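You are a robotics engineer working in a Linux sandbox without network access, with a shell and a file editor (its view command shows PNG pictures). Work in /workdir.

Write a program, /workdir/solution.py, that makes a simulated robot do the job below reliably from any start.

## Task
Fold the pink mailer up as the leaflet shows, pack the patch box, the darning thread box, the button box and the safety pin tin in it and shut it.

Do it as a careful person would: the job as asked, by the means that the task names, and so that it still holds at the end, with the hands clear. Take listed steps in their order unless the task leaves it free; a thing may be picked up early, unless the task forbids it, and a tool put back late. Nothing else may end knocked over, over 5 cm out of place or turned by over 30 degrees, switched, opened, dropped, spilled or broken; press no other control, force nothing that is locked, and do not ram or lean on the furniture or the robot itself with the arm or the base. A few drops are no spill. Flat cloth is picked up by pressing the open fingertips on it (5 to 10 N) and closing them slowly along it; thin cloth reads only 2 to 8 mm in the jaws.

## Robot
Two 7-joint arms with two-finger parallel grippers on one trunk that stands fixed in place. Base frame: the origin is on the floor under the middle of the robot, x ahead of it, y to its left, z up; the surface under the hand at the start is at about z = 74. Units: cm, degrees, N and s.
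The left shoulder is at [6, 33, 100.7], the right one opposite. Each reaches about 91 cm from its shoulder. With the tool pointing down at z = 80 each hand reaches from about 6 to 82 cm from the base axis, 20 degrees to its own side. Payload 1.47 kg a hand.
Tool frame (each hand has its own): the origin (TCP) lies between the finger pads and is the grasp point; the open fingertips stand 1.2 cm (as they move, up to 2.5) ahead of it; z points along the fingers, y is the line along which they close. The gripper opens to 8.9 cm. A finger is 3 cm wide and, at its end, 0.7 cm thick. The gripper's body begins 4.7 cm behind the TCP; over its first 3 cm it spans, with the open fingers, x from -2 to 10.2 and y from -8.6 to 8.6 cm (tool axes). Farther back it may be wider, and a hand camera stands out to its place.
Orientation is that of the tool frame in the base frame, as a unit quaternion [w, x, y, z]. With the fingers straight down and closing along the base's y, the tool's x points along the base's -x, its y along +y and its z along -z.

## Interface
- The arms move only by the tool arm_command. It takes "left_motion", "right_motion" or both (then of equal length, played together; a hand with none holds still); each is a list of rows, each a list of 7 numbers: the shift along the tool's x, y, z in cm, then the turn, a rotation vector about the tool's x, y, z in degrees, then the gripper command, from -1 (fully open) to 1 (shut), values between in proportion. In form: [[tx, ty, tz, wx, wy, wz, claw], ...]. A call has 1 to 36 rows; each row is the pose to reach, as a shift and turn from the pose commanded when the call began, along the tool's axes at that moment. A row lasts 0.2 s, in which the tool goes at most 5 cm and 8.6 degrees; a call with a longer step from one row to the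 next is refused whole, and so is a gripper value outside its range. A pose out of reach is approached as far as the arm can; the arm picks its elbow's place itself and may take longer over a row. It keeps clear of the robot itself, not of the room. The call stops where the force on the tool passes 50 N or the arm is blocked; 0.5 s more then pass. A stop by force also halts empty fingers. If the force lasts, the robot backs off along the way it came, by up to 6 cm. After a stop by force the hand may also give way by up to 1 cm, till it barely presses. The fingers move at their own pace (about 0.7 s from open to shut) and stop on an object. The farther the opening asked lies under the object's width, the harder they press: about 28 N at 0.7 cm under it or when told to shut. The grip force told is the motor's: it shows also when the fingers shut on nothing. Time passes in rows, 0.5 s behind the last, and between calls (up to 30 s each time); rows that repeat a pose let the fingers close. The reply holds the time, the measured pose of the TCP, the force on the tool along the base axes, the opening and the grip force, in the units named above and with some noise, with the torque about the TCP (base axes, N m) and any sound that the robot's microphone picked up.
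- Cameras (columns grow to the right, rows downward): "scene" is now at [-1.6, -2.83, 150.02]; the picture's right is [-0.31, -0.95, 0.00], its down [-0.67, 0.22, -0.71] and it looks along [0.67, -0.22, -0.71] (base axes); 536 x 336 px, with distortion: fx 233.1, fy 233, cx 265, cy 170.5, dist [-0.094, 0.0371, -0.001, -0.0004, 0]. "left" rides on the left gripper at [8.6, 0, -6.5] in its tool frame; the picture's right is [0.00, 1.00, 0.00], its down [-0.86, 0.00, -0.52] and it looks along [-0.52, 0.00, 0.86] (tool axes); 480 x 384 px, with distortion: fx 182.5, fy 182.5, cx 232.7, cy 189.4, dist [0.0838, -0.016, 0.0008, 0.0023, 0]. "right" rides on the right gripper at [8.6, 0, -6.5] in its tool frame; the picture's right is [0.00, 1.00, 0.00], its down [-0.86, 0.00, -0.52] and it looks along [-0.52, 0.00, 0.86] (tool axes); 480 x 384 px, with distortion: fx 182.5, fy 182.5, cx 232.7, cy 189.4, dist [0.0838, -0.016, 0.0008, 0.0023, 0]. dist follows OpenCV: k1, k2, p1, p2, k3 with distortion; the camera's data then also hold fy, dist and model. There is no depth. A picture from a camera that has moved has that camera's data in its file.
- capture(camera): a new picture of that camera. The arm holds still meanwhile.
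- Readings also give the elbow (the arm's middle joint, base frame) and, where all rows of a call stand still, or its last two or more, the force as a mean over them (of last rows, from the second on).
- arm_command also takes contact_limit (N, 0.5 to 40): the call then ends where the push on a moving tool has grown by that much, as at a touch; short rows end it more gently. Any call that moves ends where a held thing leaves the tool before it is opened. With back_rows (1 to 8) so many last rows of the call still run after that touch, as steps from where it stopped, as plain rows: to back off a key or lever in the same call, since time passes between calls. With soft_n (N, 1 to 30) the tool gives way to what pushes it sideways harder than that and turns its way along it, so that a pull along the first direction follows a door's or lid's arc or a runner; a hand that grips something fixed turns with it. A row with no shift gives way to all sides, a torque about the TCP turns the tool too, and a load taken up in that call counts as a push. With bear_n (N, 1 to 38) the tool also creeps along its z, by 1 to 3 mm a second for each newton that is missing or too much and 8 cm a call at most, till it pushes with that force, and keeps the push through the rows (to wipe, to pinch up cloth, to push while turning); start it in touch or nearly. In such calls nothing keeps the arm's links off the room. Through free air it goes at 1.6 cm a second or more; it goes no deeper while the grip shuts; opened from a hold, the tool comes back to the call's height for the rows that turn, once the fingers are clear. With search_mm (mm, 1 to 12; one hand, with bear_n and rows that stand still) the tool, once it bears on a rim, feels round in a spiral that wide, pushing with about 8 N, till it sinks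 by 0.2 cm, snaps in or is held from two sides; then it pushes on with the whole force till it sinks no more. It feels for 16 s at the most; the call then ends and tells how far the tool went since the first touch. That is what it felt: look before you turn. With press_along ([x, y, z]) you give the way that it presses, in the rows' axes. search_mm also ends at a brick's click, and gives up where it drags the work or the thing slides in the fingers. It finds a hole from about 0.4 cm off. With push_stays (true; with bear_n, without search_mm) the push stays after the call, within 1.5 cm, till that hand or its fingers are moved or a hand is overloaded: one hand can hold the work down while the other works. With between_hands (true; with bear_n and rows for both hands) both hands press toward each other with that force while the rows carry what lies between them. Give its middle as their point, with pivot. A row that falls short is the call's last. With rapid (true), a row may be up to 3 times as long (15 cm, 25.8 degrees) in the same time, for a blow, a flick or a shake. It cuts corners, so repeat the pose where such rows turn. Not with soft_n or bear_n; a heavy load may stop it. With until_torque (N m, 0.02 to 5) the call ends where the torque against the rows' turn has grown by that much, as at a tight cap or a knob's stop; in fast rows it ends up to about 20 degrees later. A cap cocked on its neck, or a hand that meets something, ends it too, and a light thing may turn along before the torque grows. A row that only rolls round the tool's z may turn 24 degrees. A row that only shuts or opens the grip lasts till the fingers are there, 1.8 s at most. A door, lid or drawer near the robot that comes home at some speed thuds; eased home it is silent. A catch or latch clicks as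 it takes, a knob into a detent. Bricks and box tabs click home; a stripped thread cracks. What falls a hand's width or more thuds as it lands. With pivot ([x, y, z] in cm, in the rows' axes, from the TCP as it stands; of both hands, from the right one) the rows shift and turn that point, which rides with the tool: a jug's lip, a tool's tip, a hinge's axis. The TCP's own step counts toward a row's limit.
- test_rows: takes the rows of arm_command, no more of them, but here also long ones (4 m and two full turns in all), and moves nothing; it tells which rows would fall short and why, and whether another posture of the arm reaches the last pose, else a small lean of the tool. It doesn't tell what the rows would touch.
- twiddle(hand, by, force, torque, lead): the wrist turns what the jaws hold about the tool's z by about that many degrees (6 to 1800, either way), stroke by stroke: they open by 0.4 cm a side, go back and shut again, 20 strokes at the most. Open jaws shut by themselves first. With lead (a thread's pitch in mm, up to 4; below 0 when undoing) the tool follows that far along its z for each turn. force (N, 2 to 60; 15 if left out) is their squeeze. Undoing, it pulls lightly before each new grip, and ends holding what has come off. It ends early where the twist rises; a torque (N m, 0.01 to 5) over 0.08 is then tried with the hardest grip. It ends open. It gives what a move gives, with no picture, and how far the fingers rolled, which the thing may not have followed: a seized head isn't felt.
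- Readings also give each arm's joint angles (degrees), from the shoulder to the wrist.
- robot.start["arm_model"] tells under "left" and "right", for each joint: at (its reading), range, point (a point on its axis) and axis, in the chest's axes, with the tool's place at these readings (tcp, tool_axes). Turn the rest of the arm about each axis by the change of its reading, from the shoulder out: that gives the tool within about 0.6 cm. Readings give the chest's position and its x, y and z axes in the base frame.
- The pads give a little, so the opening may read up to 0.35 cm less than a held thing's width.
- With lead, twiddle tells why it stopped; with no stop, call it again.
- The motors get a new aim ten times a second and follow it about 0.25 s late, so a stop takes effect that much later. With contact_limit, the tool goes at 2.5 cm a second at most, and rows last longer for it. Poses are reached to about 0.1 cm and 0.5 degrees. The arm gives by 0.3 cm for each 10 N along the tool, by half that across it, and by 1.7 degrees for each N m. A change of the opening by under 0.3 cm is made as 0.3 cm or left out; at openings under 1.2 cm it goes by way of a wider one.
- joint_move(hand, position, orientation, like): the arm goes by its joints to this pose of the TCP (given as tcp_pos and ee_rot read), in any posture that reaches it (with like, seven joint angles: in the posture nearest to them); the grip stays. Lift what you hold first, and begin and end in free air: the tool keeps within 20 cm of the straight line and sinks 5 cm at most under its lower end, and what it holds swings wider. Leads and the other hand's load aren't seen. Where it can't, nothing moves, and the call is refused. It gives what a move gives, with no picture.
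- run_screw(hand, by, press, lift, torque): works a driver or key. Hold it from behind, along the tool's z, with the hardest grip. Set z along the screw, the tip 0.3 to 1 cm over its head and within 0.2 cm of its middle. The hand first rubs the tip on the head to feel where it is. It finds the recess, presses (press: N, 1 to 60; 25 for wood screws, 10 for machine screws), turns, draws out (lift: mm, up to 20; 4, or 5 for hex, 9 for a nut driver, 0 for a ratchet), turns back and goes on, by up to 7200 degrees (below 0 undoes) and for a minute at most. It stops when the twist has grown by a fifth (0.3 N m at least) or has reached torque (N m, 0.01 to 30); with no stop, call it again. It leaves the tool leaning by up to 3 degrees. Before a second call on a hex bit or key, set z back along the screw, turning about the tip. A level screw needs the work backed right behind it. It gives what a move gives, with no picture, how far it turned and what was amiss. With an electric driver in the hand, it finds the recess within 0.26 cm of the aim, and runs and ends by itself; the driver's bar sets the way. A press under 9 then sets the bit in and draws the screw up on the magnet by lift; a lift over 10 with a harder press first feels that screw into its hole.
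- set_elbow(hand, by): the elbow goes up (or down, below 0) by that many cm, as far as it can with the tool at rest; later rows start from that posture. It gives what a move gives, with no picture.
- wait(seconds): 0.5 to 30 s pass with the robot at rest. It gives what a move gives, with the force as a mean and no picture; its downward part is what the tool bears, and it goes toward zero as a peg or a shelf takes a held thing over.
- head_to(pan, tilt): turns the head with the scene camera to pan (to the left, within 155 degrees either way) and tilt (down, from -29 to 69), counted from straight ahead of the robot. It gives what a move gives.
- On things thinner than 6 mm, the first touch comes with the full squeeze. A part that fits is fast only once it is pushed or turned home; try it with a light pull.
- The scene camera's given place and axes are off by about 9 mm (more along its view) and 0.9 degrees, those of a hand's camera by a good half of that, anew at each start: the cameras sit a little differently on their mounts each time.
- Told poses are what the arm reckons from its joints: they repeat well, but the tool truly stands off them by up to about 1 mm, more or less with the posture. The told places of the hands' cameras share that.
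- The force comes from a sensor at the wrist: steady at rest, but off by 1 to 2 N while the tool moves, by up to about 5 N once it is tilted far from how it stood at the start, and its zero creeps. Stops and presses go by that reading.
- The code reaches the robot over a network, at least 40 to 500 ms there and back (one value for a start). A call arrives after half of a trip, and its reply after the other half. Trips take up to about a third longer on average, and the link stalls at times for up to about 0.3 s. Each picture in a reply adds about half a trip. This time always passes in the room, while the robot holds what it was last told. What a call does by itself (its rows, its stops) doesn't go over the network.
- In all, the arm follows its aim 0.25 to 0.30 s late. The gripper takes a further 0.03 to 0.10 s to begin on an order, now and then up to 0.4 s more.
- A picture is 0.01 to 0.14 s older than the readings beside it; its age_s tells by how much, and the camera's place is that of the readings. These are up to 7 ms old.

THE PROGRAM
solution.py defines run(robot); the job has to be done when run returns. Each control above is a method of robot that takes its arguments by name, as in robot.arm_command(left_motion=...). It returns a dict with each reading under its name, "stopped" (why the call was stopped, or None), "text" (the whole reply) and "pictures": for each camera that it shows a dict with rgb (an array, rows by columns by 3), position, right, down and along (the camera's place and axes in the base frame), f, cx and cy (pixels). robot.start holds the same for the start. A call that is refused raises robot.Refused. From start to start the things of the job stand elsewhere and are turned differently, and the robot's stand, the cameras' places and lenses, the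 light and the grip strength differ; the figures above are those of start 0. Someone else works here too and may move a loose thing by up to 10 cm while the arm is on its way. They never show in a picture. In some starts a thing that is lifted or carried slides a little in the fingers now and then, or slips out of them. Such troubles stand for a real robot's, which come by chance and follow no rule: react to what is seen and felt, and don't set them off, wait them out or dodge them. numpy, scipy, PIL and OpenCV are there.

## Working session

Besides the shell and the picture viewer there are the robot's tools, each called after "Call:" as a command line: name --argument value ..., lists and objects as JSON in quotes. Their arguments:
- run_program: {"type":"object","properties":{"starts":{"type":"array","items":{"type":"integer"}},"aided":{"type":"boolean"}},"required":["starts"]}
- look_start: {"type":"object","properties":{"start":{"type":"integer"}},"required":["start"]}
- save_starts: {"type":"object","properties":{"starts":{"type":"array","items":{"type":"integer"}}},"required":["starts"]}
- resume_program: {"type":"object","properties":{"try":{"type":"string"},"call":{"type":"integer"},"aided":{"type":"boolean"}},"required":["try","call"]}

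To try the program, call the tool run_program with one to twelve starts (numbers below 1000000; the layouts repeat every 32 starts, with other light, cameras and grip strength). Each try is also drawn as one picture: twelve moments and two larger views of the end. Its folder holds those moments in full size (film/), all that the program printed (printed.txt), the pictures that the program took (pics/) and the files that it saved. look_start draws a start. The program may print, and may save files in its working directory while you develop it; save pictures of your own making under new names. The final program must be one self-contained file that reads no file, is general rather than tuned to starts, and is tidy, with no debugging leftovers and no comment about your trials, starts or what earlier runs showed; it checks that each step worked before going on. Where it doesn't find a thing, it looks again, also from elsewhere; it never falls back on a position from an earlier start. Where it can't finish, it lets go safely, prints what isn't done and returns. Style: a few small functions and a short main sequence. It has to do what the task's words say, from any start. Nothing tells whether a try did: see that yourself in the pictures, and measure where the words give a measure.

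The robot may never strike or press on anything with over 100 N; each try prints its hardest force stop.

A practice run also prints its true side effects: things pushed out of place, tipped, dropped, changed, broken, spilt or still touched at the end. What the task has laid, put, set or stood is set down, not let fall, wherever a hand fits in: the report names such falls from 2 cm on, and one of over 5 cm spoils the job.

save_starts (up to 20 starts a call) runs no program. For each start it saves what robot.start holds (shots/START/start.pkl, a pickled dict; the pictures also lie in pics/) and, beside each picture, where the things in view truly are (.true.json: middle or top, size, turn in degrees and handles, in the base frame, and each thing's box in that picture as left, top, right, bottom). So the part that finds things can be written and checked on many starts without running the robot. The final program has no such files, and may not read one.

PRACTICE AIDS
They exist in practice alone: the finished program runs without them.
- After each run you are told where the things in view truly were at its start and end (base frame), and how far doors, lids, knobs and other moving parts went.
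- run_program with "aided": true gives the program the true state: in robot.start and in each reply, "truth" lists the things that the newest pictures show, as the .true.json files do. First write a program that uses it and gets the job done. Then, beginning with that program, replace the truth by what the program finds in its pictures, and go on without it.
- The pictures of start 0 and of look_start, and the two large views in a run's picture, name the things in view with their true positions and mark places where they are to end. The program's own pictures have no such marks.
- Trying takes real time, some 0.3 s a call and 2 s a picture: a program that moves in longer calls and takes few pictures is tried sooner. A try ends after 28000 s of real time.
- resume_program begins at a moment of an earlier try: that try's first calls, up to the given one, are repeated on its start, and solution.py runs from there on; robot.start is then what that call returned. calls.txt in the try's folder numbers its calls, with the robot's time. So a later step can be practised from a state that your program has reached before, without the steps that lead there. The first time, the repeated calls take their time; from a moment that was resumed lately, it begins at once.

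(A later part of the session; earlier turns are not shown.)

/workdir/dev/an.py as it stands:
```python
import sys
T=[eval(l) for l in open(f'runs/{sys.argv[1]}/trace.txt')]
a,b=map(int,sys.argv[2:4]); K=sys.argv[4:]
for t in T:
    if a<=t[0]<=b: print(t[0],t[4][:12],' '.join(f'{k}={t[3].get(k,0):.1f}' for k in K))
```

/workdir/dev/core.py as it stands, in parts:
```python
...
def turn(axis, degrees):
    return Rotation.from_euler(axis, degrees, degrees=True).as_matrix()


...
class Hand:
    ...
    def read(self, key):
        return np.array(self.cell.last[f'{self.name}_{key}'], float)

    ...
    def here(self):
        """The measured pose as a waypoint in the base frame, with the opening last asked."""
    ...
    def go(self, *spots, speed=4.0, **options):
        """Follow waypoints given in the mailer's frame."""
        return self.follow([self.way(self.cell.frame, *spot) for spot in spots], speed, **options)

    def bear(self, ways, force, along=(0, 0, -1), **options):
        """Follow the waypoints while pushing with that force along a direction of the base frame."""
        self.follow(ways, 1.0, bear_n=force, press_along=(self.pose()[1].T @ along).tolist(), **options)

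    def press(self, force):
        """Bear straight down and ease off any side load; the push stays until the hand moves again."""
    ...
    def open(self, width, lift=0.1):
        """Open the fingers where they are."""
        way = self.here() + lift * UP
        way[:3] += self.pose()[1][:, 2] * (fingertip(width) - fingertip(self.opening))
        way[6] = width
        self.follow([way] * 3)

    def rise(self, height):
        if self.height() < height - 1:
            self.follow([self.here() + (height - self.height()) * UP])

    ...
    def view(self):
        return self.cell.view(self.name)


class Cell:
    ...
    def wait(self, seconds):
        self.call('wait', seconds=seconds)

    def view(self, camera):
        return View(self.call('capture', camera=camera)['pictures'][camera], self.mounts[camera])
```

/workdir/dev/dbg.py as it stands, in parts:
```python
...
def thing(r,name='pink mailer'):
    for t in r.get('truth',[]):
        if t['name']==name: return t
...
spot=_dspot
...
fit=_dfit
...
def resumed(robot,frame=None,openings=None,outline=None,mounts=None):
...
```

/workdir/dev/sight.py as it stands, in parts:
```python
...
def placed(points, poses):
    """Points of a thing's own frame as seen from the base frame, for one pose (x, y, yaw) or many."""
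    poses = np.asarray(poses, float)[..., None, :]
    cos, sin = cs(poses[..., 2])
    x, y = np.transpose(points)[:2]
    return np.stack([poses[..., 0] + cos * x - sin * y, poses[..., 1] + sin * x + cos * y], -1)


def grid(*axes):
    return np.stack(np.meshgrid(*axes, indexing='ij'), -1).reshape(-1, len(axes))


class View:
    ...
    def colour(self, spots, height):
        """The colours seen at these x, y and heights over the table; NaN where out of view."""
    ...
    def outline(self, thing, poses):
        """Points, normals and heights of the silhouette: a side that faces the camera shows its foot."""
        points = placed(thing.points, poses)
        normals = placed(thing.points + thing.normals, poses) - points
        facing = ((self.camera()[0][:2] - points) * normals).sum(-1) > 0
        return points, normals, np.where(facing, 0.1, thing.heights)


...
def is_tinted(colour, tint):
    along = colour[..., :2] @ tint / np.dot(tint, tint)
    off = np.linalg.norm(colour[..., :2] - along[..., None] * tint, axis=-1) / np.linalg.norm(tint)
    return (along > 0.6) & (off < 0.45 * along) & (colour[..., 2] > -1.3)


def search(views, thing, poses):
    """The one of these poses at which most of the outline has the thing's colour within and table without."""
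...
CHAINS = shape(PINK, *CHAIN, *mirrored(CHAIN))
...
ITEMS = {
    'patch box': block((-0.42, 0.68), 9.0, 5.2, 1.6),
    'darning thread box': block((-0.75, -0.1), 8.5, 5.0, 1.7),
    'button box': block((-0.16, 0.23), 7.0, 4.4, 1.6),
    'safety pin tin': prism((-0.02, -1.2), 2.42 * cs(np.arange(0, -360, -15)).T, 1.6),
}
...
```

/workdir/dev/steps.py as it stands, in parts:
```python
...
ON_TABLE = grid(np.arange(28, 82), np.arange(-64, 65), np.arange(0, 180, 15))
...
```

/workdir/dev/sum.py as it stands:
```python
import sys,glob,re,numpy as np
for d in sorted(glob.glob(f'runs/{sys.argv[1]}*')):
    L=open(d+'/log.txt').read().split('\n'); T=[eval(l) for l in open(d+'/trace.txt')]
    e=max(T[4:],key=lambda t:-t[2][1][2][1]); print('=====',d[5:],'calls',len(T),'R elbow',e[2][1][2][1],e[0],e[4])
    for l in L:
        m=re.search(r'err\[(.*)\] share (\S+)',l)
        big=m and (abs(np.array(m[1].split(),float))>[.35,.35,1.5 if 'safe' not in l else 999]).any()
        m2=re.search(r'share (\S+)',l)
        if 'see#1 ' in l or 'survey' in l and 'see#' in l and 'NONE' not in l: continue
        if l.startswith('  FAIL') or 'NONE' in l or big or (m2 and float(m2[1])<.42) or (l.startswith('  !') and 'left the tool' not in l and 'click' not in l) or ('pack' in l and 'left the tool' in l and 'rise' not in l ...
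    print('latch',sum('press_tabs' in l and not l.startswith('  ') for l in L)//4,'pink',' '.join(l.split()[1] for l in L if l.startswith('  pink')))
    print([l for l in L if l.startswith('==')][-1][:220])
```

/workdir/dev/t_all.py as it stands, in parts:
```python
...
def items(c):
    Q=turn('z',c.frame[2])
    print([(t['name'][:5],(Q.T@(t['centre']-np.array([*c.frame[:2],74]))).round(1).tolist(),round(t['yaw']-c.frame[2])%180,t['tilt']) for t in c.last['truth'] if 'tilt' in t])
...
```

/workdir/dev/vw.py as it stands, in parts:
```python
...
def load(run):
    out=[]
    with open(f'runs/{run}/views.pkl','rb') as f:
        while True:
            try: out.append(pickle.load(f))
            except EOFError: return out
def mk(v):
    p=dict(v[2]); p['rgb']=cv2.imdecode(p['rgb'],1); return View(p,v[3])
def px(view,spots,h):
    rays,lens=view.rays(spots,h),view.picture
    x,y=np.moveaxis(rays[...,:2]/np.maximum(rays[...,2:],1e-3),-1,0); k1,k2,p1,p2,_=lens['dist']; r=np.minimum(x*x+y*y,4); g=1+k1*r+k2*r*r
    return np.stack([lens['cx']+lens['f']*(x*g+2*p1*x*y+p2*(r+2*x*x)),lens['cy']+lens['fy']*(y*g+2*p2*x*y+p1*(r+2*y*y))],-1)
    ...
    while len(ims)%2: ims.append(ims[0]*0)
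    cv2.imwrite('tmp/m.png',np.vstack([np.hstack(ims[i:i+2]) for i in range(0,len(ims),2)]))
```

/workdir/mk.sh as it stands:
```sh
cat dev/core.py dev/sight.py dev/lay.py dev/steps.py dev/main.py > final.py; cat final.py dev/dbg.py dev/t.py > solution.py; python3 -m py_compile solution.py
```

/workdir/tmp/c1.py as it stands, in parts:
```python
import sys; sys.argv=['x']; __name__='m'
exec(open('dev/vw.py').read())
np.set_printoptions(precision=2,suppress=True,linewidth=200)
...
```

Call:
run_program --starts '[28,9,26]' --aided true

```text
start 28: the program ran to its end; ended at 984 s after 451 calls; force stops 0; side effects: none; picture: runs/060_start28/film.png
truly, at the start (base frame, cm): pink mailer middle [62.5, -1.0, 74.1], turned 32.0 degrees; patch box middle [58.1, 43.2, 74.8], turned -150.0 degrees; pink mailer inside top [62.3, -0.7, 74.3], turned 32.0 degrees; darning thread box middle [49.2, -34.9, 74.8], turned 13.0 degrees; button box middle [47.2, 44.2, 74.8], turned 115.0 degrees; safety pin tin middle [58.7, -28.6, 74.8], turned 71.0 degrees; pink mailer tuck flap middle [48.5, 21.3, 74.1], turned to -0.0 degrees (shut 90.0, open 0.0); pink mailer left inner wall middle [44.3, -12.5, 74.1], turned to 0.0 degrees (shut 90.0, open 0.0); pink mailer left lid wing middle [43.7, 8.1, 74.1], turned to 0.0 degrees (shut 90.0, open 0.0); pink mailer lid middle [53.0, 14.1, 74.1], turned to -0.0 degrees (shut 90.0, open 0.0); pink mailer left wall top middle [47.8, -10.3, 74.1], turned to 0.0 degrees (shut 90.0, open 0.0); pink mailer left outer wall middle [51.3, -8.0, 74.1], turned to -0.0 degrees (shut 90.0, open 0.0); pink mailer left front ear middle [57.7, -14.5, 74.1], turned to -0.0 degrees (shut 90.0, open 0.0); pink mailer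 left back ear middle [48.2, 0.5, 74.1], turned to 0.0 degrees (shut 90.0, open 0.0); pink mailer back wall middle [57.7, 6.6, 74.1], turned to -0.0 degrees (shut 90.0, open 0.0); pink mailer right lid wing middle [62.4, 19.9, 74.1], turned to 0.0 degrees (shut 90.0, open 0.0)
truly, at the end (base frame, cm): pink mailer right wall top middle [47.6, -5.5, 81.9], turned to 88.1 degrees (shut 90.0, open 0.0); pink mailer left wall top middle [47.9, 12.5, 81.9], turned to 81.4 degrees (shut 90.0, open 0.0); pink mailer right outer wall middle [47.6, -5.8, 78.0], turned to 89.7 degrees (shut 90.0, open 0.0); pink mailer right lid wing middle [47.9, -4.6, 78.8], turned to 92.4 degrees (shut 90.0, open 0.0); pink mailer left outer wall middle [47.9, 12.9, 78.0], turned to 89.7 degrees (shut 90.0, open 0.0); pink mailer left lid wing middle [48.2, 11.7, 78.8], turned to 90.9 degrees (shut 90.0, open 0.0); pink mailer left inner wall middle [47.9, 12.2, 78.2], turned to 98.0 degrees (shut 90.0, open 0.0); pink mailer lid middle [47.8, 3.5, 81.6], turned to 91.5 degrees (shut 90.0, open 0.0); pink mailer front wall middle [42.6, 3.6, 78.0], turned to 89.3 degrees (shut 90.0, open 0.0); pink mailer tuck flap middle [42.9, 3.6, 77.9], turned to 88.2 degrees (shut 90.0, open 0.0); pink mailer back wall middle [52.9, 3.4, 78.0], turned to 91.0 degrees (shut 90.0, open 0.0)
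truly, parts that move: pink mailer tuck flap turns from 90 (shut) to 0 (open) degrees: -0 at the start, -0 to 116.2 on the way, 88.2 at the end; pink mailer left inner wall turns from 90 (shut) to 0 (open) degrees: 0 at the start, 0 to 109.4 on the way, 98 at the end; pink mailer left lid wing turns from 90 (shut) to 0 (open) degrees: 0 at the start, 0 to 157.7 on the way, 90.9 at the end; pink mailer lid turns from 90 (shut) to 0 (open) degrees: -0 at the start, -0.3 to 91.5 on the way, 91.5 at the end; pink mailer left wall top turns from 90 (shut) to 0 (open) degrees: 0 at the start, 0 to 95.9 on the way, 81.4 at the end; pink mailer left outer wall turns from 90 (shut) to 0 (open) degrees: -0 at the start, -0 to 90.3 on the way, 89.7 at the end; pink mailer left front ear turns from 90 (shut) to 0 (open) degrees: -0 at the start, -23.3 to 150.3 on the way, 89.5 at the end; pink mailer left back ear turns from 90 (shut) to 0 (open) degrees: 0 at the start, -68.3 to 140.9 on the way, 89.5 at the end
The mailer is folded, packed and shut.

start 9: the program ran to its end; ended at 943 s after 386 calls; force stops 0; side effects: none; picture: runs/060_start9/film.png
truly, at the start (base frame, cm): pink mailer middle [51.8, 10.0, 74.1], turned -90.0 degrees; patch box middle [64.0, 49.4, 74.8], turned -63.0 degrees; pink mailer inside top [52.2, 10.0, 74.3], turned -90.0 degrees; darning thread box middle [46.7, -27.6, 74.8], turned -97.0 degrees; button box middle [50.3, 41.7, 74.8], turned -167.0 degrees; safety pin tin middle [57.9, -23.9, 74.8], turned -49.0 degrees; pink mailer right wall top middle [51.8, -7.4, 74.1], turned to 0.0 degrees (shut 90.0, open 0.0); pink mailer right outer wall middle [51.8, -3.2, 74.1], turned to -0.0 degrees (shut 90.0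, open 0.0); pink mailer right inner wall middle [51.8, -11.5, 74.1], turned to 0.0 degrees (shut 90.0, open 0.0); pink mailer left front ear middle [42.9, 21.3, 74.1], turned to -0.0 degrees (shut 90.0, open 0.0); pink mailer right back ear middle [60.7, -1.3, 74.1], turned to 0.0 degrees (shut 90.0, open 0.0); pink mailer left wall top middle [51.8, 27.4, 74.1], turned to 0.0 degrees (shut 90.0, open 0.0); pink mailer left inner wall middle [51.8, 31.5, 74.1], turned to 0.0 degrees (shut 90.0, open 0.0); pink mailer left outer wall middle [51.8, 23.2, 74.1], turned to -0.0 degrees (shut 90.0, open 0.0); pink mailer right front ear middle [43.0, -1.3, 74.1], turned to -0.0 degrees (shut 90.0, open 0.0); pink mailer right lid wing middle [69.5, -1.0, 74.1], turned to 0.0 degrees (shut 90.0, open 0.0)
truly, at the end (base frame, cm): pink mailer right wall top middle [44.8, -0.6, 81.9], turned to 87.6 degrees (shut 90.0, open 0.0); pink mailer left wall top middle [44.9, 17.4, 81.9], turned to 86.8 degrees (shut 90.0, open 0.0); pink mailer right outer wall middle [44.8, -1.0, 78.0], turned to 89.7 degrees (shut 90.0, open 0.0); pink mailer right lid wing middle [45.1, 0.4, 78.8], turned to 93.8 degrees (shut 90.0, open 0.0); pink mailer left outer wall middle [44.9, 17.7, 78.0], turned to 89.7 degrees (shut 90.0, open 0.0); pink mailer left lid wing middle [45.1, 16.5, 78.8], turned to 92.3 degrees (shut 90.0, open 0.0); pink mailer left inner wall middle [44.9, 17.0, 78.1], turned to 92.7 degrees (shut 90.0, open 0.0); pink mailer lid middle [44.9, 8.4, 81.6], turned to 91.5 degrees (shut 90.0, open 0.0); pink mailer front wall middle [39.6, 8.4, 78.0], turned to 89.3 degrees (shut 90.0, open 0.0); pink mailer tuck flap middle [39.9, 8.4, 77.9], turned to 88.2 degrees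 (shut 90.0, open 0.0); pink mailer back wall middle [49.9, 8.4, 78.0], turned to 91.0 degrees (shut 90.0, open 0.0)
truly, parts that move: pink mailer right wall top turns from 90 (shut) to 0 (open) degrees: 0 at the start, -1 to 97.9 on the way, 87.6 at the end; pink mailer right outer wall turns from 90 (shut) to 0 (open) degrees: -0 at the start, -0.1 to 90.3 on the way, 89.7 at the end; pink mailer right inner wall turns from 90 (shut) to 0 (open) degrees: 0 at the start, 0 to 110 on the way, 91.9 at the end; pink mailer left front ear turns from 90 (shut) to 0 (open) degrees: -0 at the start, -27.4 to 148.1 on the way, 89.5 at the end; pink mailer right back ear turns from 90 (shut) to 0 (open) degrees: 0 at the start, -64.6 to 148.3 on the way, 89.5 at the end; pink mailer left wall top turns from 90 (shut) to 0 (open) degrees: 0 at the start, 0 to 97.5 on the way, 86.8 at the end; pink mailer left inner wall turns from 90 (shut) to 0 (open) degrees: 0 at the start, 0 to 111.2 on the way, 92.7 at the end; pink mailer left outer wall turns from 90 (shut) to 0 (open) degrees: -0 at the start, -0 to 90.3 on the way, 89.7 at the end
The mailer is folded, packed and shut.

start 26: the program ran to its end; ended at 846 s after 405 calls; force stops 0; side effects: none; picture: runs/060_start26/film.png
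truly, at the start (base frame, cm): pink mailer middle [51.8, 16.8, 74.1], turned -148.0 degrees; patch box middle [54.8, 40.2, 74.8], turned -117.0 degrees; pink mailer inside top [52.0, 16.4, 74.3], turned -148.0 degrees; darning thread box middle [46.1, -29.1, 74.8], turned 55.0 degrees; button box middle [41.2, 49.2, 74.8], turned -132.0 degrees; safety pin tin middle [57.7, -25.0, 74.8], turned -22.0 degrees; pink mailer right lid wing middle [51.8, -4.1, 74.1], turned to 0.0 degrees (shut 90.0, open 0.0); pink mailer right back ear middle [46.9, 3.3, 74.1], turned to 0.0 degrees (shut 90.0, open 0.0); pink mailer right inner wall middle [33.6, 5.4, 74.1], turned to 0.0 degrees (shut 90.0, open 0.0); pink mailer right wall top middle [37.1, 7.6, 74.1], turned to 0.0 degrees (shut 90.0, open 0.0); pink mailer lid middle [61.2, 1.6, 74.1], turned to -0.0 degrees (shut 90.0, open 0.0); pink mailer tuck flap middle [65.7, -5.6, 74.1], turned to -0.0 degrees (shut 90.0, open 0.0); pink mailer right outer wall middle [40.6, 9.8, 74.1], turned to -0.0 degrees (shut 90.0, open 0.0); pink mailer right front ear middle [37.6, 18.3, 74.1], turned to -0.0 degrees (shut 90.0, open 0.0); pink mailer back wall middle [56.6, 9.1, 74.1], turned to -0.0 degrees (shut 90.0, open 0.0); pink mailer front wall middle [47.1, 24.4, 74.1], turned to 0.0 degrees (shut 90.0, open 0.0)
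truly, at the end (base frame, cm): pink mailer right wall top middle [45.5, -3.4, 81.9], turned to 89.1 degrees (shut 90.0, open 0.0); pink mailer left wall top middle [47.4, 14.5, 81.9], turned to 89.4 degrees (shut 90.0, open 0.0); pink mailer right front ear middle [42.6, -3.1, 77.9], turned to 89.5 degrees (shut 90.0, open 0.0); pink mailer right outer wall middle [45.4, -3.7, 78.0], turned to 89.7 degrees (shut 90.0, open 0.0); pink mailer right lid wing middle [45.9, -2.5, 78.8], turned to 92.4 degrees (shut 90.0, open 0.0); pink mailer right inner wall middle [45.5, -3.0, 78.1], turned to 90.4 degrees (shut 90.0, open 0.0); pink mailer left outer wall middle [47.5, 14.9, 78.0], turned to 89.7 degrees (shut 90.0, open 0.0); pink mailer left lid wing middle [47.6, 13.6, 78.8], turned to 93.0 degrees (shut 90.0, open 0.0); pink mailer left inner wall middle [47.4, 14.2, 78.1], turned to 90.0 degrees (shut 90.0, open 0.0); pink mailer lid middle [46.5, 5.6, 81.6], turned to 91.5 degrees (shut 90.0, open 0.0); pink mailer front wall middle [41.3, 6.1, 78.0], turned to 89.3 degrees (shut 90.0, open 0.0); pink mailer tuck flap middle [41.6, 6.1, 77.9], turned to 88.2 degrees (shut 90.0, open 0.0); pink mailer back wall middle [51.5, 5.0, 78.0], turned to 91.0 degrees (shut 90.0, open 0.0)
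truly, parts that move: pink mailer right lid wing turns from 90 (shut) to 0 (open) degrees: 0 at the start, 0 to 160.8 on the way, 92.4 at the end; pink mailer right back ear turns from 90 (shut) to 0 (open) degrees: 0 at the start, -65.6 to 145.6 on the way, 89.5 at the end; pink mailer right inner wall turns from 90 (shut) to 0 (open) degrees: 0 at the start, 0 to 102.5 on the way, 90.4 at the end; pink mailer right wall top turns from 90 (shut) to 0 (open) degrees: 0 at the start, -0.9 to 97.9 on the way, 89.1 at the end; pink mailer lid turns from 90 (shut) to 0 (open) degrees: -0 at the start, -0.6 to 91.5 on the way, 91.5 at the end; pink mailer tuck flap turns from 90 (shut) to 0 (open) degrees: -0 at the start, -0.4 to 116.6 on the way, 88.2 at the end; pink mailer right outer wall turns from 90 (shut) to 0 (open) degrees: -0 at the start, -0 to 90.3 on the way, 89.7 at the end; pink mailer right front ear turns from 90 (shut) to 0 (open) degrees: -0 at the start, -24.1 to 149.3 on the way, 89.5 at the end
The mailer is folded, packed and shut.
```

```bash
cd /workdir && python3 dev/sum.py 060
```

```text
===== 060_start26 calls 405 R elbow -35.22 327 park<locate
latch 2 pink 1.00 0.00 0.00 0.00 0.00 0.00 0.00 0.00 0.00 0.00 0.00 0.00
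== 405 shut the lid True LWt=89 LbE=90 LfE=90 LiW=90 LlG=93 LoW=90 RWt=89 RbE=90 RfE=90 RiW=90 RlG=92 RoW=90 T=88 bW=91 fW=89 l=92
===== 060_start28 calls 451 R elbow -35.66 190 park<locate
  see#5 pink NONE locate<survey
  see#312 darn [ 49.2 -34.7  14.5] err[0.03 0.2  1.52] share 0.75 pick_up<pack
  see#329 butt [ 47.   44.7 115.5] err[-0.19  0.5   0.55] share 0.72 find_item<pack
  see#332 butt [ 47.   44.6 115.2] err[-0.17  0.45  0.19] share 0.78 pick_up<pack
  see#334 butt [ 47.   44.8 115.2] err[-0.25  0.62  0.18] share 0.70 pick_up<pack
  see#336 butt [ 46.8  45.2 115.2] err[-0.41  0.96  0.19] share 0.62 pick_up<pack
  see#358 safe [ 58.6 -28.1  -0.2] err[ -0.08   0.52 -71.16] share 0.67 pick_up<pack
  see#360 safe [ 58.4 -28.1  -0.2] err[ -0.26   0.51 -71.18] share 0.54 pick_up<pack
latch 2 pink 1.00 0.00 0.00 0.00 0.00 0.00 0.00 0.00 0.00 0.00 0.00 0.00
== 451 shut the lid True LWt=81 LbE=90 LfE=90 LiW=98 LlG=91 LoW=90 RWt=88 RbE=90 RfE=90 RiW=91 RlG=92 RoW=90 T=88 bW=91 fW=89 l=92
===== 060_start9 calls 386 R elbow -35.83 272 pick_up<pack
  see#267 butt [49.8 41.6 12.8] err[-0.48 -0.06 -0.23] share 0.47 pick_up<pack
  see#271 butt [50.3 41.7 12.4] err[-0.    0.04 -0.58] share 0.40 pick_up<pack
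latch 2 pink 1.00 0.00 0.00 0.00 0.00 0.00 0.00 0.00 0.00 0.00 0.00 0.00
== 386 shut the lid True LWt=87 LbE=90 LfE=90 LiW=93 LlG=92 LoW=90 RWt=88 RbE=90 RfE=90 RiW=92 RlG=94 RoW=90 T=88 bW=91 fW=89 l=92
```

```bash
cd /workdir && grep -E "LWt=|click|press_tabs" runs/060_start28/log.txt | sed -n '/latch_side/,$p' | grep -v "^==" | cut -c1-130 | sed 's/<latch_side//;s/<fold_side//' | tail -22; grep "^==" runs/060_start28/log.txt | grep -o "^== [0-9]*\|LWt=[0-9]*" | tr '\n' ' '; grep -c click runs/060*/log.txt
```

```text
#228 latch_side L[-0.3  7.1  3.7] F[0.2 0.  2. ] LWt=96 LiW=42 dM[ 0.4 -0.4 -0.3] tilt0
#230 latch_side L[-0.3  8.6  3.8] F[-1.2 -9.7  0.4] w1.81 LWt=81 LiW=88 dM[ 0.3 -0.   0.7] tilt0
#231 latch_side L[-0.2  9.   3.9] F[-2.2 -8.7  3.5] w0.97 LWt=71 LiW=109 dM[0.4 0.1 0.7] tilt0
#233 press_tabs L[-0.3  9.5  3.7] F[-0.1 -2.7 -0.2] LWt=77 LiW=103 dM[ 0.3 -0.   0.7] tilt0
#234 press_tabs L[-0.3  9.1  2.2] F[0.1 0.5 0.6] LWt=81 LiW=98 bW=88 dM[ 0.4 -0.2  0.7] tilt0
  !234 press_tabs heard: click
#235 press_tabs L[-0.3  8.9  1.4] F[-4.8  1.7 13. ] LWt=89 LiW=91 dM[ 0.5 -0.3  0.7] tilt0
#236 press_tabs L[-0.3  9.2  3.3] F[ 0.5 -0.7  0. ] LWt=87 LiW=94 dM[ 0.5 -0.3  0.7] tilt0
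#237 rise L[-0.3  9.2 14. ] F[0.2 0.4 0.7] LWt=82 LiW=98 dM[ 0.5 -0.3  0.7] tilt0
#268 press_tabs R[-0.3 -8.9  2.6] F[ 0.4 -0.1  0.5] RWt=78 RiW=101 dM[ 0.1 -0.3  0.1] tilt0
#269 press_tabs R[-0.4 -9.   2.2] F[ 0.5 -0.2  0.6]  dM[ 0.1 -0.3  0.1] tilt0
#270 press_tabs R[-0.3 -8.8  1.4] F[-3.3 -1.6 12.3] RWt=89 RiW=90 dM[ 0.1 -0.3  0.1] tilt0
  !270 press_tabs heard: click
#271 press_tabs R[-0.4 -9.2  3.3] F[0.5 0.1 0.5]  dM[ 0.1 -0.3  0.1] tilt0
== 97 == 117 == 154 == 170 == 192 == 214 == 244 LWt=82 == 279 LWt=82 == 303 LWt=82 == 327 LWt=82 == 351 LWt=82 == 375 LWt=82 == 391 LWt=82 == 407 LWt=81 == 424 LWt=81 == 451 LWt=81 runs/060_start26/log.txt:2
runs/060_start28/log.txt:2
runs/060_start9/log.txt:2
```

```bash
cd /workdir && cat > dev/vi.py <<'E'
# usage: vi.py run:item:n ... : crops of saved views with found edges
import sys; A=sys.argv[1:]; __name__='m'
exec(open('dev/vw.py').read())
ims=[]
for a in A:
    run,it,n=a.split(':'); name=next(k for k in ITEMS if k.startswith(it)); sh=ITEMS[name]
    v=next(v for v in load(run) if v[0]==int(n)); w=mk(v); t=next(t for t in v[5] if t['name']==name); t=np.array([*t['centre'][:2],t['yaw']])
    p=spot([w],sh,t+grid(range(-12,13),range(-12,13),range(0,180,10))); im=w.picture['rgb'][...,::-1].copy()
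    c0=px(w,t[None,:2],0.8)[0].astype(int); S=70; im=cv2.copyMakeBorder(im,S,S,S,S,0)[c0[1]:c0[1]+2*S,c0[0]:c0[0]+2*S]; im=cv2.resize(im,None,fx=2.5,fy=2.5,interpolation=cv2.INTER_CUBIC)
    to=lambda q:tuple(((q-c0+S+.5)*2.5).round().astype(int).tolist())
    P,N,H=w.outline(sh,t)
    for q in px(w,P,H): cv2.circle(im,to(q),1,(255,0,0),-1)
    if p is not None:
        P,N,H=w.outline(sh,p); ag=fit([w],sh,p)[1][0]
        for q,g in zip(px(w,P,H),ag): cv2.circle(im,to(q),1,(0,255,0) if g else (0,0,255),-1)
    cv2.putText(im,a[-12:],(5,15),0,.5,(0,255,255)); ims.append(im)
while len(ims)%3: ims.append(ims[0]*0)
cv2.imwrite('tmp/m.png',np.vstack([np.hstack(ims[i:i+3]) for i in range(0,len(ims),3)]))
E
python3 dev/vi.py 060_start28:bu:329 060_start28:bu:336 060_start28:sa:360 060_start9:bu:267 060_start9:bu:271 058_start7:sa:310
```

```text
(no output)
```

View /workdir/tmp/m.png

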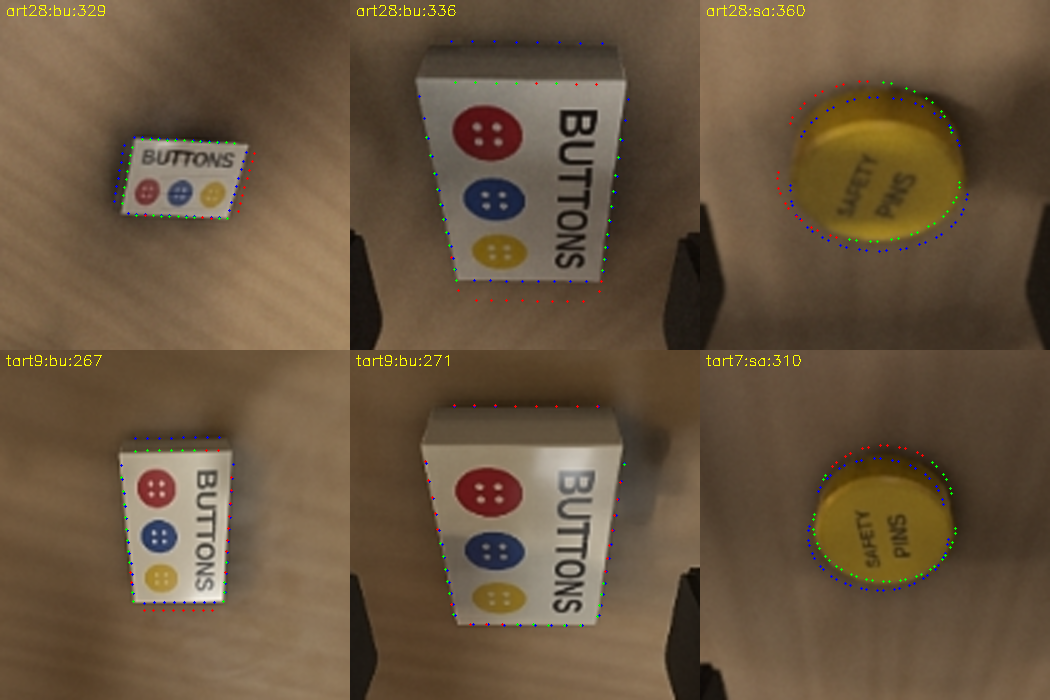

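```bash
cd /workdir && cat > tmp/it.py <<'E'
import sys,time; __name__='m'
exec(open('dev/vw.py').read())
np.set_printoptions(precision=2,suppress=True,linewidth=200)
def sharpen(view,item,pose,eps=.12,cap=.5):
    poses=pose+grid(np.arange(-1.5,1.51,.1),np.arange(-1.5,1.51,.1),range(-4,5))
    inside,outside=(view.colour(placed(item.points+k*item.normals,poses),item.heights) for k in (-eps,eps))
    step=np.nan_to_num(np.linalg.norm(inside-outside,axis=-1))
    return poses[np.tanh(step/cap).sum(1).argmax()]
R={}
for run in sys.argv[1:]:
  for d in sorted(glob.glob(f'runs/{run}*')):
    log=open(d+'/log.txt').read(); V={v[0]:v for v in load(d[5:])}
    for n,it,who in re.findall(r'see#(\d+) (patc|darn|butt|safe) .* (\w+)<',log):
        v=V[int(n)]; name=next(k for k in ITEMS if k.startswith(it)); sh=ITEMS[name]; w=mk(v)
        t=next((t for t in v[5] if t['name']==name),None)
        if not t: continue
        t=np.array([*t['centre'][:2],t['yaw']])
        p0=search([w],sh,t+[.4,-.3,3]+grid(range(-12,13),range(-12,13),range(0,180,10))); p,ag=fit([w],sh,p0)
        t0=time.process_time(); Q=[p]+[sharpen(w,sh,p,*a) for a in ((.12,.5),(.2,.5),(.12,1.))]
        E=[]
        for q in Q:
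            e=turn('z',-t[2])@(q-t); e[2]=(e[2]+90)%180-90 if it!='safe' else 0; E.append(e)
        R.setdefault((it,who),[]).append((np.array(E),ag.mean(),d[5:],n))
print((time.process_time()-t0)/3)
for k,v in sorted(R.items()):
    E=np.array([x[0] for x in v]); print(k,len(v),'max',*abs(E).max(0),'rms',*np.sqrt((E**2).mean(0))[:2],'share',round(min(x[1] for x in v),2))
E
python3 tmp/it.py 057 058_start7 060
M=$(grep "^>>" runs/060_start28/log.txt | tail -1 | sed 's/.*mounts=//'); F=$(grep "^>> 214" runs/060_start28/log.txt | sed 's/.*frame=//;s/ mounts.*//'); cat > dev/t.py <<E
def run(robot):
    c=resumed(robot,frame=$F,openings=(2,0),outline=CHAINS,mounts=$M); hand=c.left
    hand.bear([hand.here()] * 8, 14, push_stays=True)
    c.wait(10)
    hand.go((-0.3, 9, 3.9, -10, 0, 180, 2)); hand.rise(14); c.wait(10)
    hand.go((-0.3, 9, 11, -10, 0, 180, 0),(-0.3, 8.9, 8.5, -10, 0, 180, 0)); hand.press(20); c.wait(20); hand.rise(14); c.wait(10)
E
sh mk.sh
```

```text
0.1266017419999983
('butt', 'find_item') 7 max [0.53 0.31 1.  ] [0.28 0.07 0.7 ] [0.17 0.07 1.  ] [0.24 0.11 0.83] rms [0.22 0.16 0.61] [0.15 0.05 0.46] share 0.6
('butt', 'pick_up') 21 max [1.04 0.08 1.55] [0.31 0.11 0.74] [0.3  0.13 0.86] [0.31 0.11 0.74] rms [0.39 0.05 0.53] [0.2  0.06 0.31] share 0.4
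('darn', 'find_item') 6 max [0.12 0.17 0.38] [0.22 0.33 0.38] [0.22 0.33 0.38] [0.22 0.65 1.18] rms [0.1  0.13 0.24] [0.16 0.17 0.24] share 0.88
('darn', 'pick_up') 18 max [0.35 0.31 1.5 ] [1.19 0.24 0.87] [1.09 0.27 0.81] [1.19 0.24 0.81] rms [0.13 0.17 0.65] [0.43 0.16 0.53] share 0.6
('patc', 'find_item') 6 max [0.15 0.19 0.62] [0.17 0.42 0.89] [0.14 0.42 0.7 ] [0.3  0.42 1.23] rms [0.09 0.1  0.33] [0.1  0.22 0.58] share 0.94
('patc', 'pick_up') 18 max [0.23 0.15 0.55] [0.23 0.15 0.55] [0.39 0.15 0.84] [1.01 0.16 0.55] rms [0.12 0.1  0.33] [0.13 0.1  0.33] share 0.76
('safe', 'find_item') 6 max [0.18 0.23 0.  ] [0.41 0.27 0.  ] [0.43 0.27 0.  ] [0.41 0.27 0.  ] rms [0.1  0.13 0.  ] [0.33 0.21 0.  ] share 0.88
('safe', 'pick_up') 18 max [0.46 0.42 0.  ] [0.5 0.3 0. ] [0.59 0.37 0.  ] [0.5  0.31 0.  ] rms [0.21 0.21 0.  ] [0.27 0.21 0.  ] share 0.44
```

Call:
resume_program --try "060_start28" --call 234 --aided true

```text
start 28: the program ran to its end; ended at 597 s after 11 calls; force stops 0; side effects: kit mailer front is still touched; picture: runs/061_start28/film.png
truly, at the start (base frame, cm): pink mailer middle [62.5, -1.0, 74.1], turned 32.0 degrees; patch box middle [58.1, 43.2, 74.8], turned -150.0 degrees; pink mailer inside top [62.3, -0.7, 74.3], turned 32.0 degrees; darning thread box middle [49.2, -34.9, 74.8], turned 13.0 degrees; button box middle [47.2, 44.2, 74.8], turned 115.0 degrees; safety pin tin middle [58.7, -28.6, 74.8], turned 71.0 degrees; pink mailer tuck flap middle [48.5, 21.3, 74.1], turned to -0.0 degrees (shut 90.0, open 0.0); pink mailer left inner wall middle [44.3, -12.5, 74.1], turned to 0.0 degrees (shut 90.0, open 0.0); pink mailer left lid wing middle [43.7, 8.1, 74.1], turned to 0.0 degrees (shut 90.0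, open 0.0); pink mailer lid middle [53.0, 14.1, 74.1], turned to -0.0 degrees (shut 90.0, open 0.0); pink mailer left wall top middle [47.8, -10.3, 74.1], turned to 0.0 degrees (shut 90.0, open 0.0); pink mailer left outer wall middle [51.3, -8.0, 74.1], turned to -0.0 degrees (shut 90.0, open 0.0); pink mailer left front ear middle [57.7, -14.5, 74.1], turned to -0.0 degrees (shut 90.0, open 0.0); pink mailer left back ear middle [48.2, 0.5, 74.1], turned to 0.0 degrees (shut 90.0, open 0.0); pink mailer back wall middle [57.7, 6.6, 74.1], turned to -0.0 degrees (shut 90.0, open 0.0); pink mailer right lid wing middle [62.4, 19.9, 74.1], turned to 0.0 degrees (shut 90.0, open 0.0)
truly, at the end (base frame, cm): pink mailer middle [47.9, 3.6, 74.2], turned -91.0 degrees; patch box middle [58.1, 43.2, 74.8], turned -150.0 degrees; pink mailer inside top [48.3, 3.6, 74.3], turned -91.0 degrees; darning thread box middle [49.2, -34.9, 74.8], turned 13.0 degrees; button box middle [47.2, 44.2, 74.8], turned 115.0 degrees; safety pin tin middle [58.7, -28.6, 74.8], turned 71.0 degrees; pink mailer right front ear middle [44.8, -5.4, 77.9], turned to 87.0 degrees (shut 90.0, open 0.0); pink mailer front wall middle [42.7, 3.7, 78.0], turned to 89.6 degrees (shut 90.0, open 0.0); pink mailer left wall top middle [48.1, 12.6, 81.9], turned to 88.0 degrees (shut 90.0, open 0.0); pink mailer left lid wing middle [53.5, 14.5, 86.7], turned to 0.1 degrees (shut 90.0, open 0.0); pink mailer right back ear middle [50.7, -5.7, 77.9], turned to 83.5 degrees (shut 90.0, open 0.0); pink mailer left inner wall middle [48.1, 12.3, 78.1], turned to 91.5 degrees (shut 90.0, open 0.0); pink mailer left outer wall middle [48.1, 13.0, 78.0], turned to 89.6 degrees (shut 90.0, open 0.0); pink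 mailer left front ear middle [45.2, 12.7, 77.9], turned to 89.5 degrees (shut 90.0, open 0.0); pink mailer right outer wall middle [47.6, -9.6, 74.2], turned to 0.5 degrees (shut 90.0, open 0.0); pink mailer left back ear middle [51.1, 12.6, 77.9], turned to 89.5 degrees (shut 90.0, open 0.0)
truly, parts that move: pink mailer tuck flap turns from 90 (shut) to 0 (open) degrees: -0 at the start, -0 to 2.6 on the way, 1 at the end; pink mailer left inner wall turns from 90 (shut) to 0 (open) degrees: 0 at the start, 0 to 109.4 on the way, 91.5 at the end; pink mailer left lid wing turns from 90 (shut) to 0 (open) degrees: 0 at the start, 0 to 0.1 on the way, 0.1 at the end; pink mailer lid turns from 90 (shut) to 0 (open) degrees: -0 at the start, -0.1 to 8.8 on the way, 0.9 at the end; pink mailer left wall top turns from 90 (shut) to 0 (open) degrees: 0 at the start, 0 to 95.9 on the way, 88 at the end; pink mailer left outer wall turns from 90 (shut) to 0 (open) degrees: -0 at the start, -0 to 90.3 on the way, 89.6 at the end; pink mailer left front ear turns from 90 (shut) to 0 (open) degrees: -0 at the start, -23.3 to 150.3 on the way, 89.5 at the end; pink mailer left back ear turns from 90 (shut) to 0 (open) degrees: 0 at the start, -68.3 to 140.9 on the way, 89.5 at the end
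```

```bash
cd /workdir && python3 dev/an.py 061_start28 0 30 LWt LiW LoW; grep '!' runs/061*/log.txt; for r in 060_start9 060_start26; do grep -E "press_tabs|click" runs/$r/log.txt | sed 's/<latch_side//;s/dM.*//' | cut -c1-100; done
```

```text
1  LWt=89.7 LiW=89.7 LoW=90.3
2  LWt=89.8 LiW=89.7 LoW=90.2
3  LWt=85.8 LiW=94.5 LoW=89.7
4 rise LWt=80.1 LiW=99.2 LoW=89.7
5  LWt=80.1 LiW=99.2 LoW=89.7
6  LWt=80.1 LiW=99.2 LoW=89.7
7 press LWt=87.6 LiW=91.8 LoW=90.3
8 press LWt=87.8 LiW=91.6 LoW=90.0
9  LWt=87.9 LiW=91.5 LoW=90.0
10 rise LWt=88.0 LiW=91.5 LoW=89.6
11  LWt=88.0 LiW=91.5 LoW=89.6
#173 press_tabs L[-0.3  9.2  3.8] F[-0.2  0.3  0.4] LWt=76 LiW=104
#174 press_tabs L[-0.4  9.   2.3] F[-0.   0.2  0.7] 
#175 press_tabs L[-0.4  8.9  1.4] F[-4.   1.2 11.5] LWt=89 LiW=90 bW=88
  !175 press_tabs heard: click
#176 press_tabs L[-0.3  9.1  3.4] F[0.1 0.3 0.2] 
#203 press_tabs R[-0.4 -8.9  3.8] F[ 0.8  0.4 -1.1] RWt=76 RiW=103
#204 press_tabs R[-0.3 -9.   2.1] F[ 0.1  0.3 -0.7] 
#205 press_tabs R[-0.3 -8.8  1.4] F[-3.1 -1.3 12. ] RWt=90 RiW=90
  !205 press_tabs heard: click
#206 press_tabs R[-0.3 -9.3  3.2] F[ 0.6  0.2 -0.8] 
#186 press_tabs L[-0.3  9.1  2.6] F[-0.4  0.3 -0.7] LWt=78 LiW=101
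#187 press_tabs L[-0.3  9.   2.2] F[-0.4  0.4 -0.4] 
#188 press_tabs L[-0.3  8.9  1.4] F[-5.5  1.3 13.2] LWt=91 LiW=88
  !188 press_tabs heard: click
#189 press_tabs L[-0.4  9.2  3.3] F[-0.4  0.4 -0.6] 
#222 press_tabs R[-0.2 -9.2  2.6] F[-0.3  0.3  0.1] RiW=100
#223 press_tabs R[-0.3 -9.   2.2] F[-0.5  0.2  0.6] RWt=79
#224 press_tabs R[-0.3 -8.8  1.4] F[-3.  -2.8 11.5] RWt=90 RiW=89 RoW=90
  !224 press_tabs heard: click
#225 press_tabs R[-0.4 -9.2  3.3] F[-0.2  0.1  0.4] 
```

```bash
cd /workdir && python3 - <<'E'
s=open('tmp/it.py').read()
a=s.index('def sharpen'); b=s.index('R={}')
s=s[:a]+'''def sharpen(view,item,pose,eps=.12,cap=.5):
    poses=pose+grid(np.arange(-1.3,1.31,.1),np.arange(-1.3,1.31,.1),range(-3,4))
    points,normals,heights=view.outline(item,poses); score=0
    for height in (heights,item.heights):
        step=view.colour(points+eps*normals,height)-view.colour(points-eps*normals,height)
        score+=np.nansum(np.tanh(np.linalg.norm(step,axis=-1)/cap),1)
    return poses[score.argmax()]
'''+s[b:]
s=s.replace("((.12,.5),(.2,.5),(.12,1.))","((.1,.5),(.15,.4),(.1,.25))")
open('tmp/it.py','w').write(s)
E
python3 tmp/it.py 057 058_start7 060
```

```text
0.1331331510000003
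('butt', 'find_item') 7 max [0.53 0.31 1.  ] [0.15 0.17 0.63] [0.15 0.17 0.83] [0.15 0.17 0.57] rms [0.22 0.16 0.61] [0.11 0.07 0.39] share 0.6
('butt', 'pick_up') 21 max [1.04 0.08 1.55] [0.31 0.11 0.74] [0.3  0.11 0.71] [0.31 0.11 0.74] rms [0.39 0.05 0.53] [0.2  0.05 0.31] share 0.4
('darn', 'find_item') 6 max [0.12 0.17 0.38] [0.14 0.23 1.18] [0.14 0.23 0.38] [0.14 0.23 0.38] rms [0.1  0.13 0.24] [0.1  0.14 0.53] share 0.88
('darn', 'pick_up') 18 max [0.35 0.31 1.5 ] [0.28 0.23 0.81] [0.28 0.27 0.87] [0.28 0.27 0.87] rms [0.13 0.17 0.65] [0.12 0.16 0.49] share 0.6
('patc', 'find_item') 6 max [0.15 0.19 0.62] [0.11 0.12 0.62] [0.11 0.19 0.62] [0.11 0.12 0.62] rms [0.09 0.1  0.33] [0.06 0.08 0.33] share 0.94
('patc', 'pick_up') 18 max [0.23 0.15 0.55] [0.23 0.15 0.55] [0.23 0.15 0.55] [0.23 0.15 0.55] rms [0.12 0.1  0.33] [0.12 0.1  0.33] share 0.76
('safe', 'find_item') 6 max [0.18 0.23 0.  ] [0.24 0.18 0.  ] [0.24 0.18 0.  ] [0.24 0.18 0.  ] rms [0.1  0.13 0.  ] [0.16 0.12 0.  ] share 0.88
('safe', 'pick_up') 18 max [0.46 0.42 0.  ] [0.48 0.29 0.  ] [0.48 0.29 0.  ] [0.48 0.29 0.  ] rms [0.21 0.21 0.  ] [0.2  0.19 0.  ] share 0.44
```

```bash
cd /workdir && cat > tmp/it.py <<'E'
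import sys,time; __name__='m'
exec(open('dev/vw.py').read())
np.set_printoptions(precision=2,suppress=True,linewidth=200)
def likeness(view,item,poses):
    points,normals,heights=view.outline(item,poses)
    steps=[view.colour(points+0.12*normals,h)-view.colour(points-0.12*normals,h) for h in (heights,item.heights)]
    sharp=np.tanh(2.5*np.nan_to_num(np.linalg.norm(steps,axis=-1))).mean(0)
    return (sharp*is_tinted(view.colour(points-0.3*normals,item.heights),item.tint)).mean(1)
def spot_item(view,item,poses):
    pose=search([view],item,poses)
    if pose is None: return None,0
    for step in (0.25,0.07):
        poses=pose+step*grid(range(-6,7),range(-6,7),range(-42,43,7))
        scores=likeness(view,item,poses); pose=poses[scores.argmax()]
    return pose,scores.max()
R={}; F={}
for run in sys.argv[1:]:
  for d in sorted(glob.glob(f'runs/{run}*')):
    log=open(d+'/log.txt').read(); V={v[0]:v for v in load(d[5:])}
    for n,it,who in re.findall(r'see#(\d+) (patc|darn|butt|safe) .* (\w+)<',log):
        v=V[int(n)]; name=next(k for k in ITEMS if k.startswith(it)); sh=ITEMS[name]; w=mk(v)
        t=next((t for t in v[5] if t['name']==name),None)
        if not t: continue
        t=np.array([*t['centre'][:2],t['yaw']])
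        q,s=spot_item(w,sh,ON_TABLE if who=='find_item' else t+[.4,-.3,3]+grid(range(-12,13),range(-12,13),range(0,180,10)))
        e=turn('z',-t[2])@(q-t); e[2]=(e[2]+90)%180-90 if it!='safe' else 0
        R.setdefault((it,who),[]).append((e,s,d[5:],n))
        if who=='find_item':
            for k,o in ITEMS.items():
                q,s=spot_item(w,o,ON_TABLE); t=next((t for t in v[5] if t['name']==k),None)
                if q is not None and (not t or np.linalg.norm(q[:2]-t['centre'][:2])>2): F.setdefault(k,[]).append((round(s,2),d[5:],n,q.round().tolist(),t and t['centre']))
for k,v in sorted(R.items()):
    E=np.array([x[0] for x in v]); print(k,len(v),'max',abs(E).max(0),'rms',np.sqrt((E**2).mean(0)),'score',np.sort([x[1] for x in v])[:3],min(v,key=lambda x:x[1])[2:])
for k,v in F.items(): print(k,sorted(v,key=lambda x:-x[0])[:3])
E
python3 tmp/it.py 057 058_start7 060
```

```text
('butt', 'find_item') 7 max [0.17 0.15 0.49] rms [0.13 0.07 0.21] score [0.68 0.7  0.7 ] ('058_start7', '262')
('butt', 'pick_up') 21 max [ 0.3   0.9  24.53] rms [0.19 0.2  5.48] score [0.3  0.55 0.62] ('060_start28', '334')
('darn', 'find_item') 6 max [0.16 0.2  0.74] rms [0.12 0.12 0.38] score [0.66 0.69 0.71] ('060_start28', '305')
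('darn', 'pick_up') 18 max [0.33 0.27 0.99] rms [0.15 0.17 0.45] score [0.61 0.64 0.7 ] ('060_start28', '312')
('patc', 'find_item') 6 max [0.11 0.14 0.99] rms [0.06 0.09 0.64] score [0.71 0.71 0.72] ('060_start9', '216')
('patc', 'pick_up') 18 max [0.28 0.2  1.48] rms [0.14 0.11 0.47] score [0.72 0.73 0.76] ('058_start7', '219')
('safe', 'find_item') 6 max [0.22 0.21 0.  ] rms [0.14 0.13 0.  ] score [0.73 0.74 0.75] ('058_start7', '305')
('safe', 'pick_up') 18 max [0.39 0.37 0.  ] rms [0.21 0.21 0.  ] score [0.4  0.48 0.52] ('058_start7', '312')
darning thread box [(np.float32(0.06), '057_start21', '271', [50.0, -12.0, 39.0], [47.7, -8.7, 76.7]), (np.float32(0.05), '057_start21', '218', [62.0, 59.0, 23.0], [50.2, -44.9, 74.8]), (np.float32(0.0), '058_start7', '305', [53.0, -6.0, 149.0], [52.9, -3.3, 76.7])]
patch box [(np.float32(0.08), '060_start26', '259', [46.0, -25.0, 142.0], [47.3, 5.2, 75.1]), (np.float32(0.08), '060_start26', '283', [39.0, 46.0, 45.0], [47.3, 5.2, 75.1]), (np.float32(0.08), '060_start9', '264', [46.0, 41.0, -8.0], [45.3, 8.5, 75.1])]
button box [(np.float32(0.27), '060_start9', '240', [60.0, -56.0, 112.0], [50.3, 41.7, 74.8]), (np.float32(0.26), '060_start9', '288', [61.0, -57.0, 113.0], [45.4, 8.5, 78.4]), (np.float32(0.22), '057_start21', '300', [34.0, -41.0, 90.0], [47.8, -9.2, 78.4])]
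safety pin tin [(np.float32(0.09), '060_start26', '235', [38.0, 47.0, -6.0], [57.7, -25.0, 74.8]), (np.float32(0.09), '060_start26', '283', [38.0, 47.0, -4.0], [57.7, -25.0, 74.8]), (np.float32(0.09), '060_start9', '264', [47.0, 41.0, 63.0], [57.9, -23.9, 74.8])]
```

```bash
cd /workdir && python3 - <<'E'
s=open('tmp/it.py').read()
a=s.index('def likeness'); b=s.index('R={}')
s=s[:a]+'''ITEMS['safety pin tin']=ITEMS['safety pin tin']._replace(tint=np.array([-.02,-.9]))
def tinted_poses(views,thing,poses):
    inner = placed(0.8 * thing.points[::len(thing.points) // 3], poses)
    return poses[np.any([is_tinted(view.colour(inner, thing.heights.mean()), thing.tint) for view in views], (0, 2))]
def likeness(view,item,poses,blur):
    points,normals,heights=view.outline(item,poses)
    steps=[view.colour(points+blur*normals,h)-view.colour(points-blur*normals,h) for h in (heights,item.heights)]
    sharp=np.tanh(2.5*np.nan_to_num(np.linalg.norm(steps,axis=-1))).mean(0)
    return (sharp*is_tinted(view.colour(points-max(blur,0.3)*normals,item.heights),item.tint)).mean(1)
def spot_item(view,item,poses):
    poses=tinted_poses([view],item,poses)
    if not len(poses): return None,0
    for blur in (0.6,0.25,0.12):
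        scores=likeness(view,item,poses,blur); pose=poses[scores.argmax()]
        poses=pose+blur/3*grid(range(-6,7),range(-6,7),range(-60,61,10))
    return pose,scores.max()
'''+s[b:]
s=s.replace("        q,s=spot_item(w,sh,","        t0=time.process_time(); q,s=spot_item(w,sh,").replace("append((e,s,d[5:],n))","append((e,s,d[5:],n,round(time.process_time()-t0,1)))").replace("min(v,key=lambda x:x[1])[2:])","min(v,key=lambda x:x[1])[2:4],max(x[4] for x in v))").replace("round(s,2),d[5:],n,q.round().tolist(),t and t['centre']","round(float(s),2),d[5:],n,q.round().tolist()")
open('tmp/it.py','w').write(s)
E
python3 tmp/it.py 057 058_start7 060
```

```text
('butt', 'find_item') 7 max [ 9.11 26.96 73.17] rms [ 4.52 14.21 38.45] score [0.31 0.31 0.69] ('058_start7', '281') 0.7
('butt', 'pick_up') 21 max [0.31 0.14 1.  ] rms [0.19 0.06 0.5 ] score [0.62 0.63 0.66] ('060_start9', '271') 0.2
('darn', 'find_item') 6 max [0.2  0.21 0.17] rms [0.11 0.13 0.1 ] score [0.66 0.69 0.71] ('060_start28', '305') 0.3
('darn', 'pick_up') 18 max [0.32 0.27 1.  ] rms [0.14 0.17 0.49] score [0.62 0.64 0.71] ('060_start28', '312') 0.2
('patc', 'find_item') 6 max [0.13 0.17 1.  ] rms [0.07 0.09 0.59] score [0.71 0.71 0.71] ('060_start9', '216') 0.4
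('patc', 'pick_up') 18 max [0.22 0.2  1.  ] rms [0.13 0.12 0.32] score [0.72 0.73 0.76] ('058_start7', '219') 0.3
('safe', 'find_item') 6 max [0.24 0.19 0.  ] rms [0.16 0.12 0.  ] score [0.73 0.74 0.75] ('058_start7', '305') 0.2
('safe', 'pick_up') 18 max [0.47 0.37 0.  ] rms [0.21 0.2  0.  ] score [0.73 0.74 0.75] ('060_start28', '360') 0.2
darning thread box [(0.06, '057_start21', '271', [50.0, -12.0, 40.0]), (0.04, '057_start21', '218', [67.0, 64.0, 3.0]), (0.0, '058_start7', '305', [54.0, -6.0, 134.0])]
button box [(0.66, '060_start26', '235', [53.0, 43.0, 42.0]), (0.64, '060_start28', '281', [58.0, 44.0, 31.0]), (0.62, '057_start21', '218', [64.0, 21.0, 4.0])]
safety pin tin [(0.1, '060_start26', '283', [38.0, 47.0, 6.0]), (0.09, '060_start26', '235', [41.0, 48.0, 37.0]), (0.09, '060_start9', '216', [50.0, 41.0, 3.0])]
patch box [(0.1, '057_start21', '271', [60.0, 61.0, 99.0]), (0.08, '060_start26', '259', [46.0, -25.0, 132.0]), (0.08, '060_start9', '264', [47.0, 39.0, 20.0])]
```

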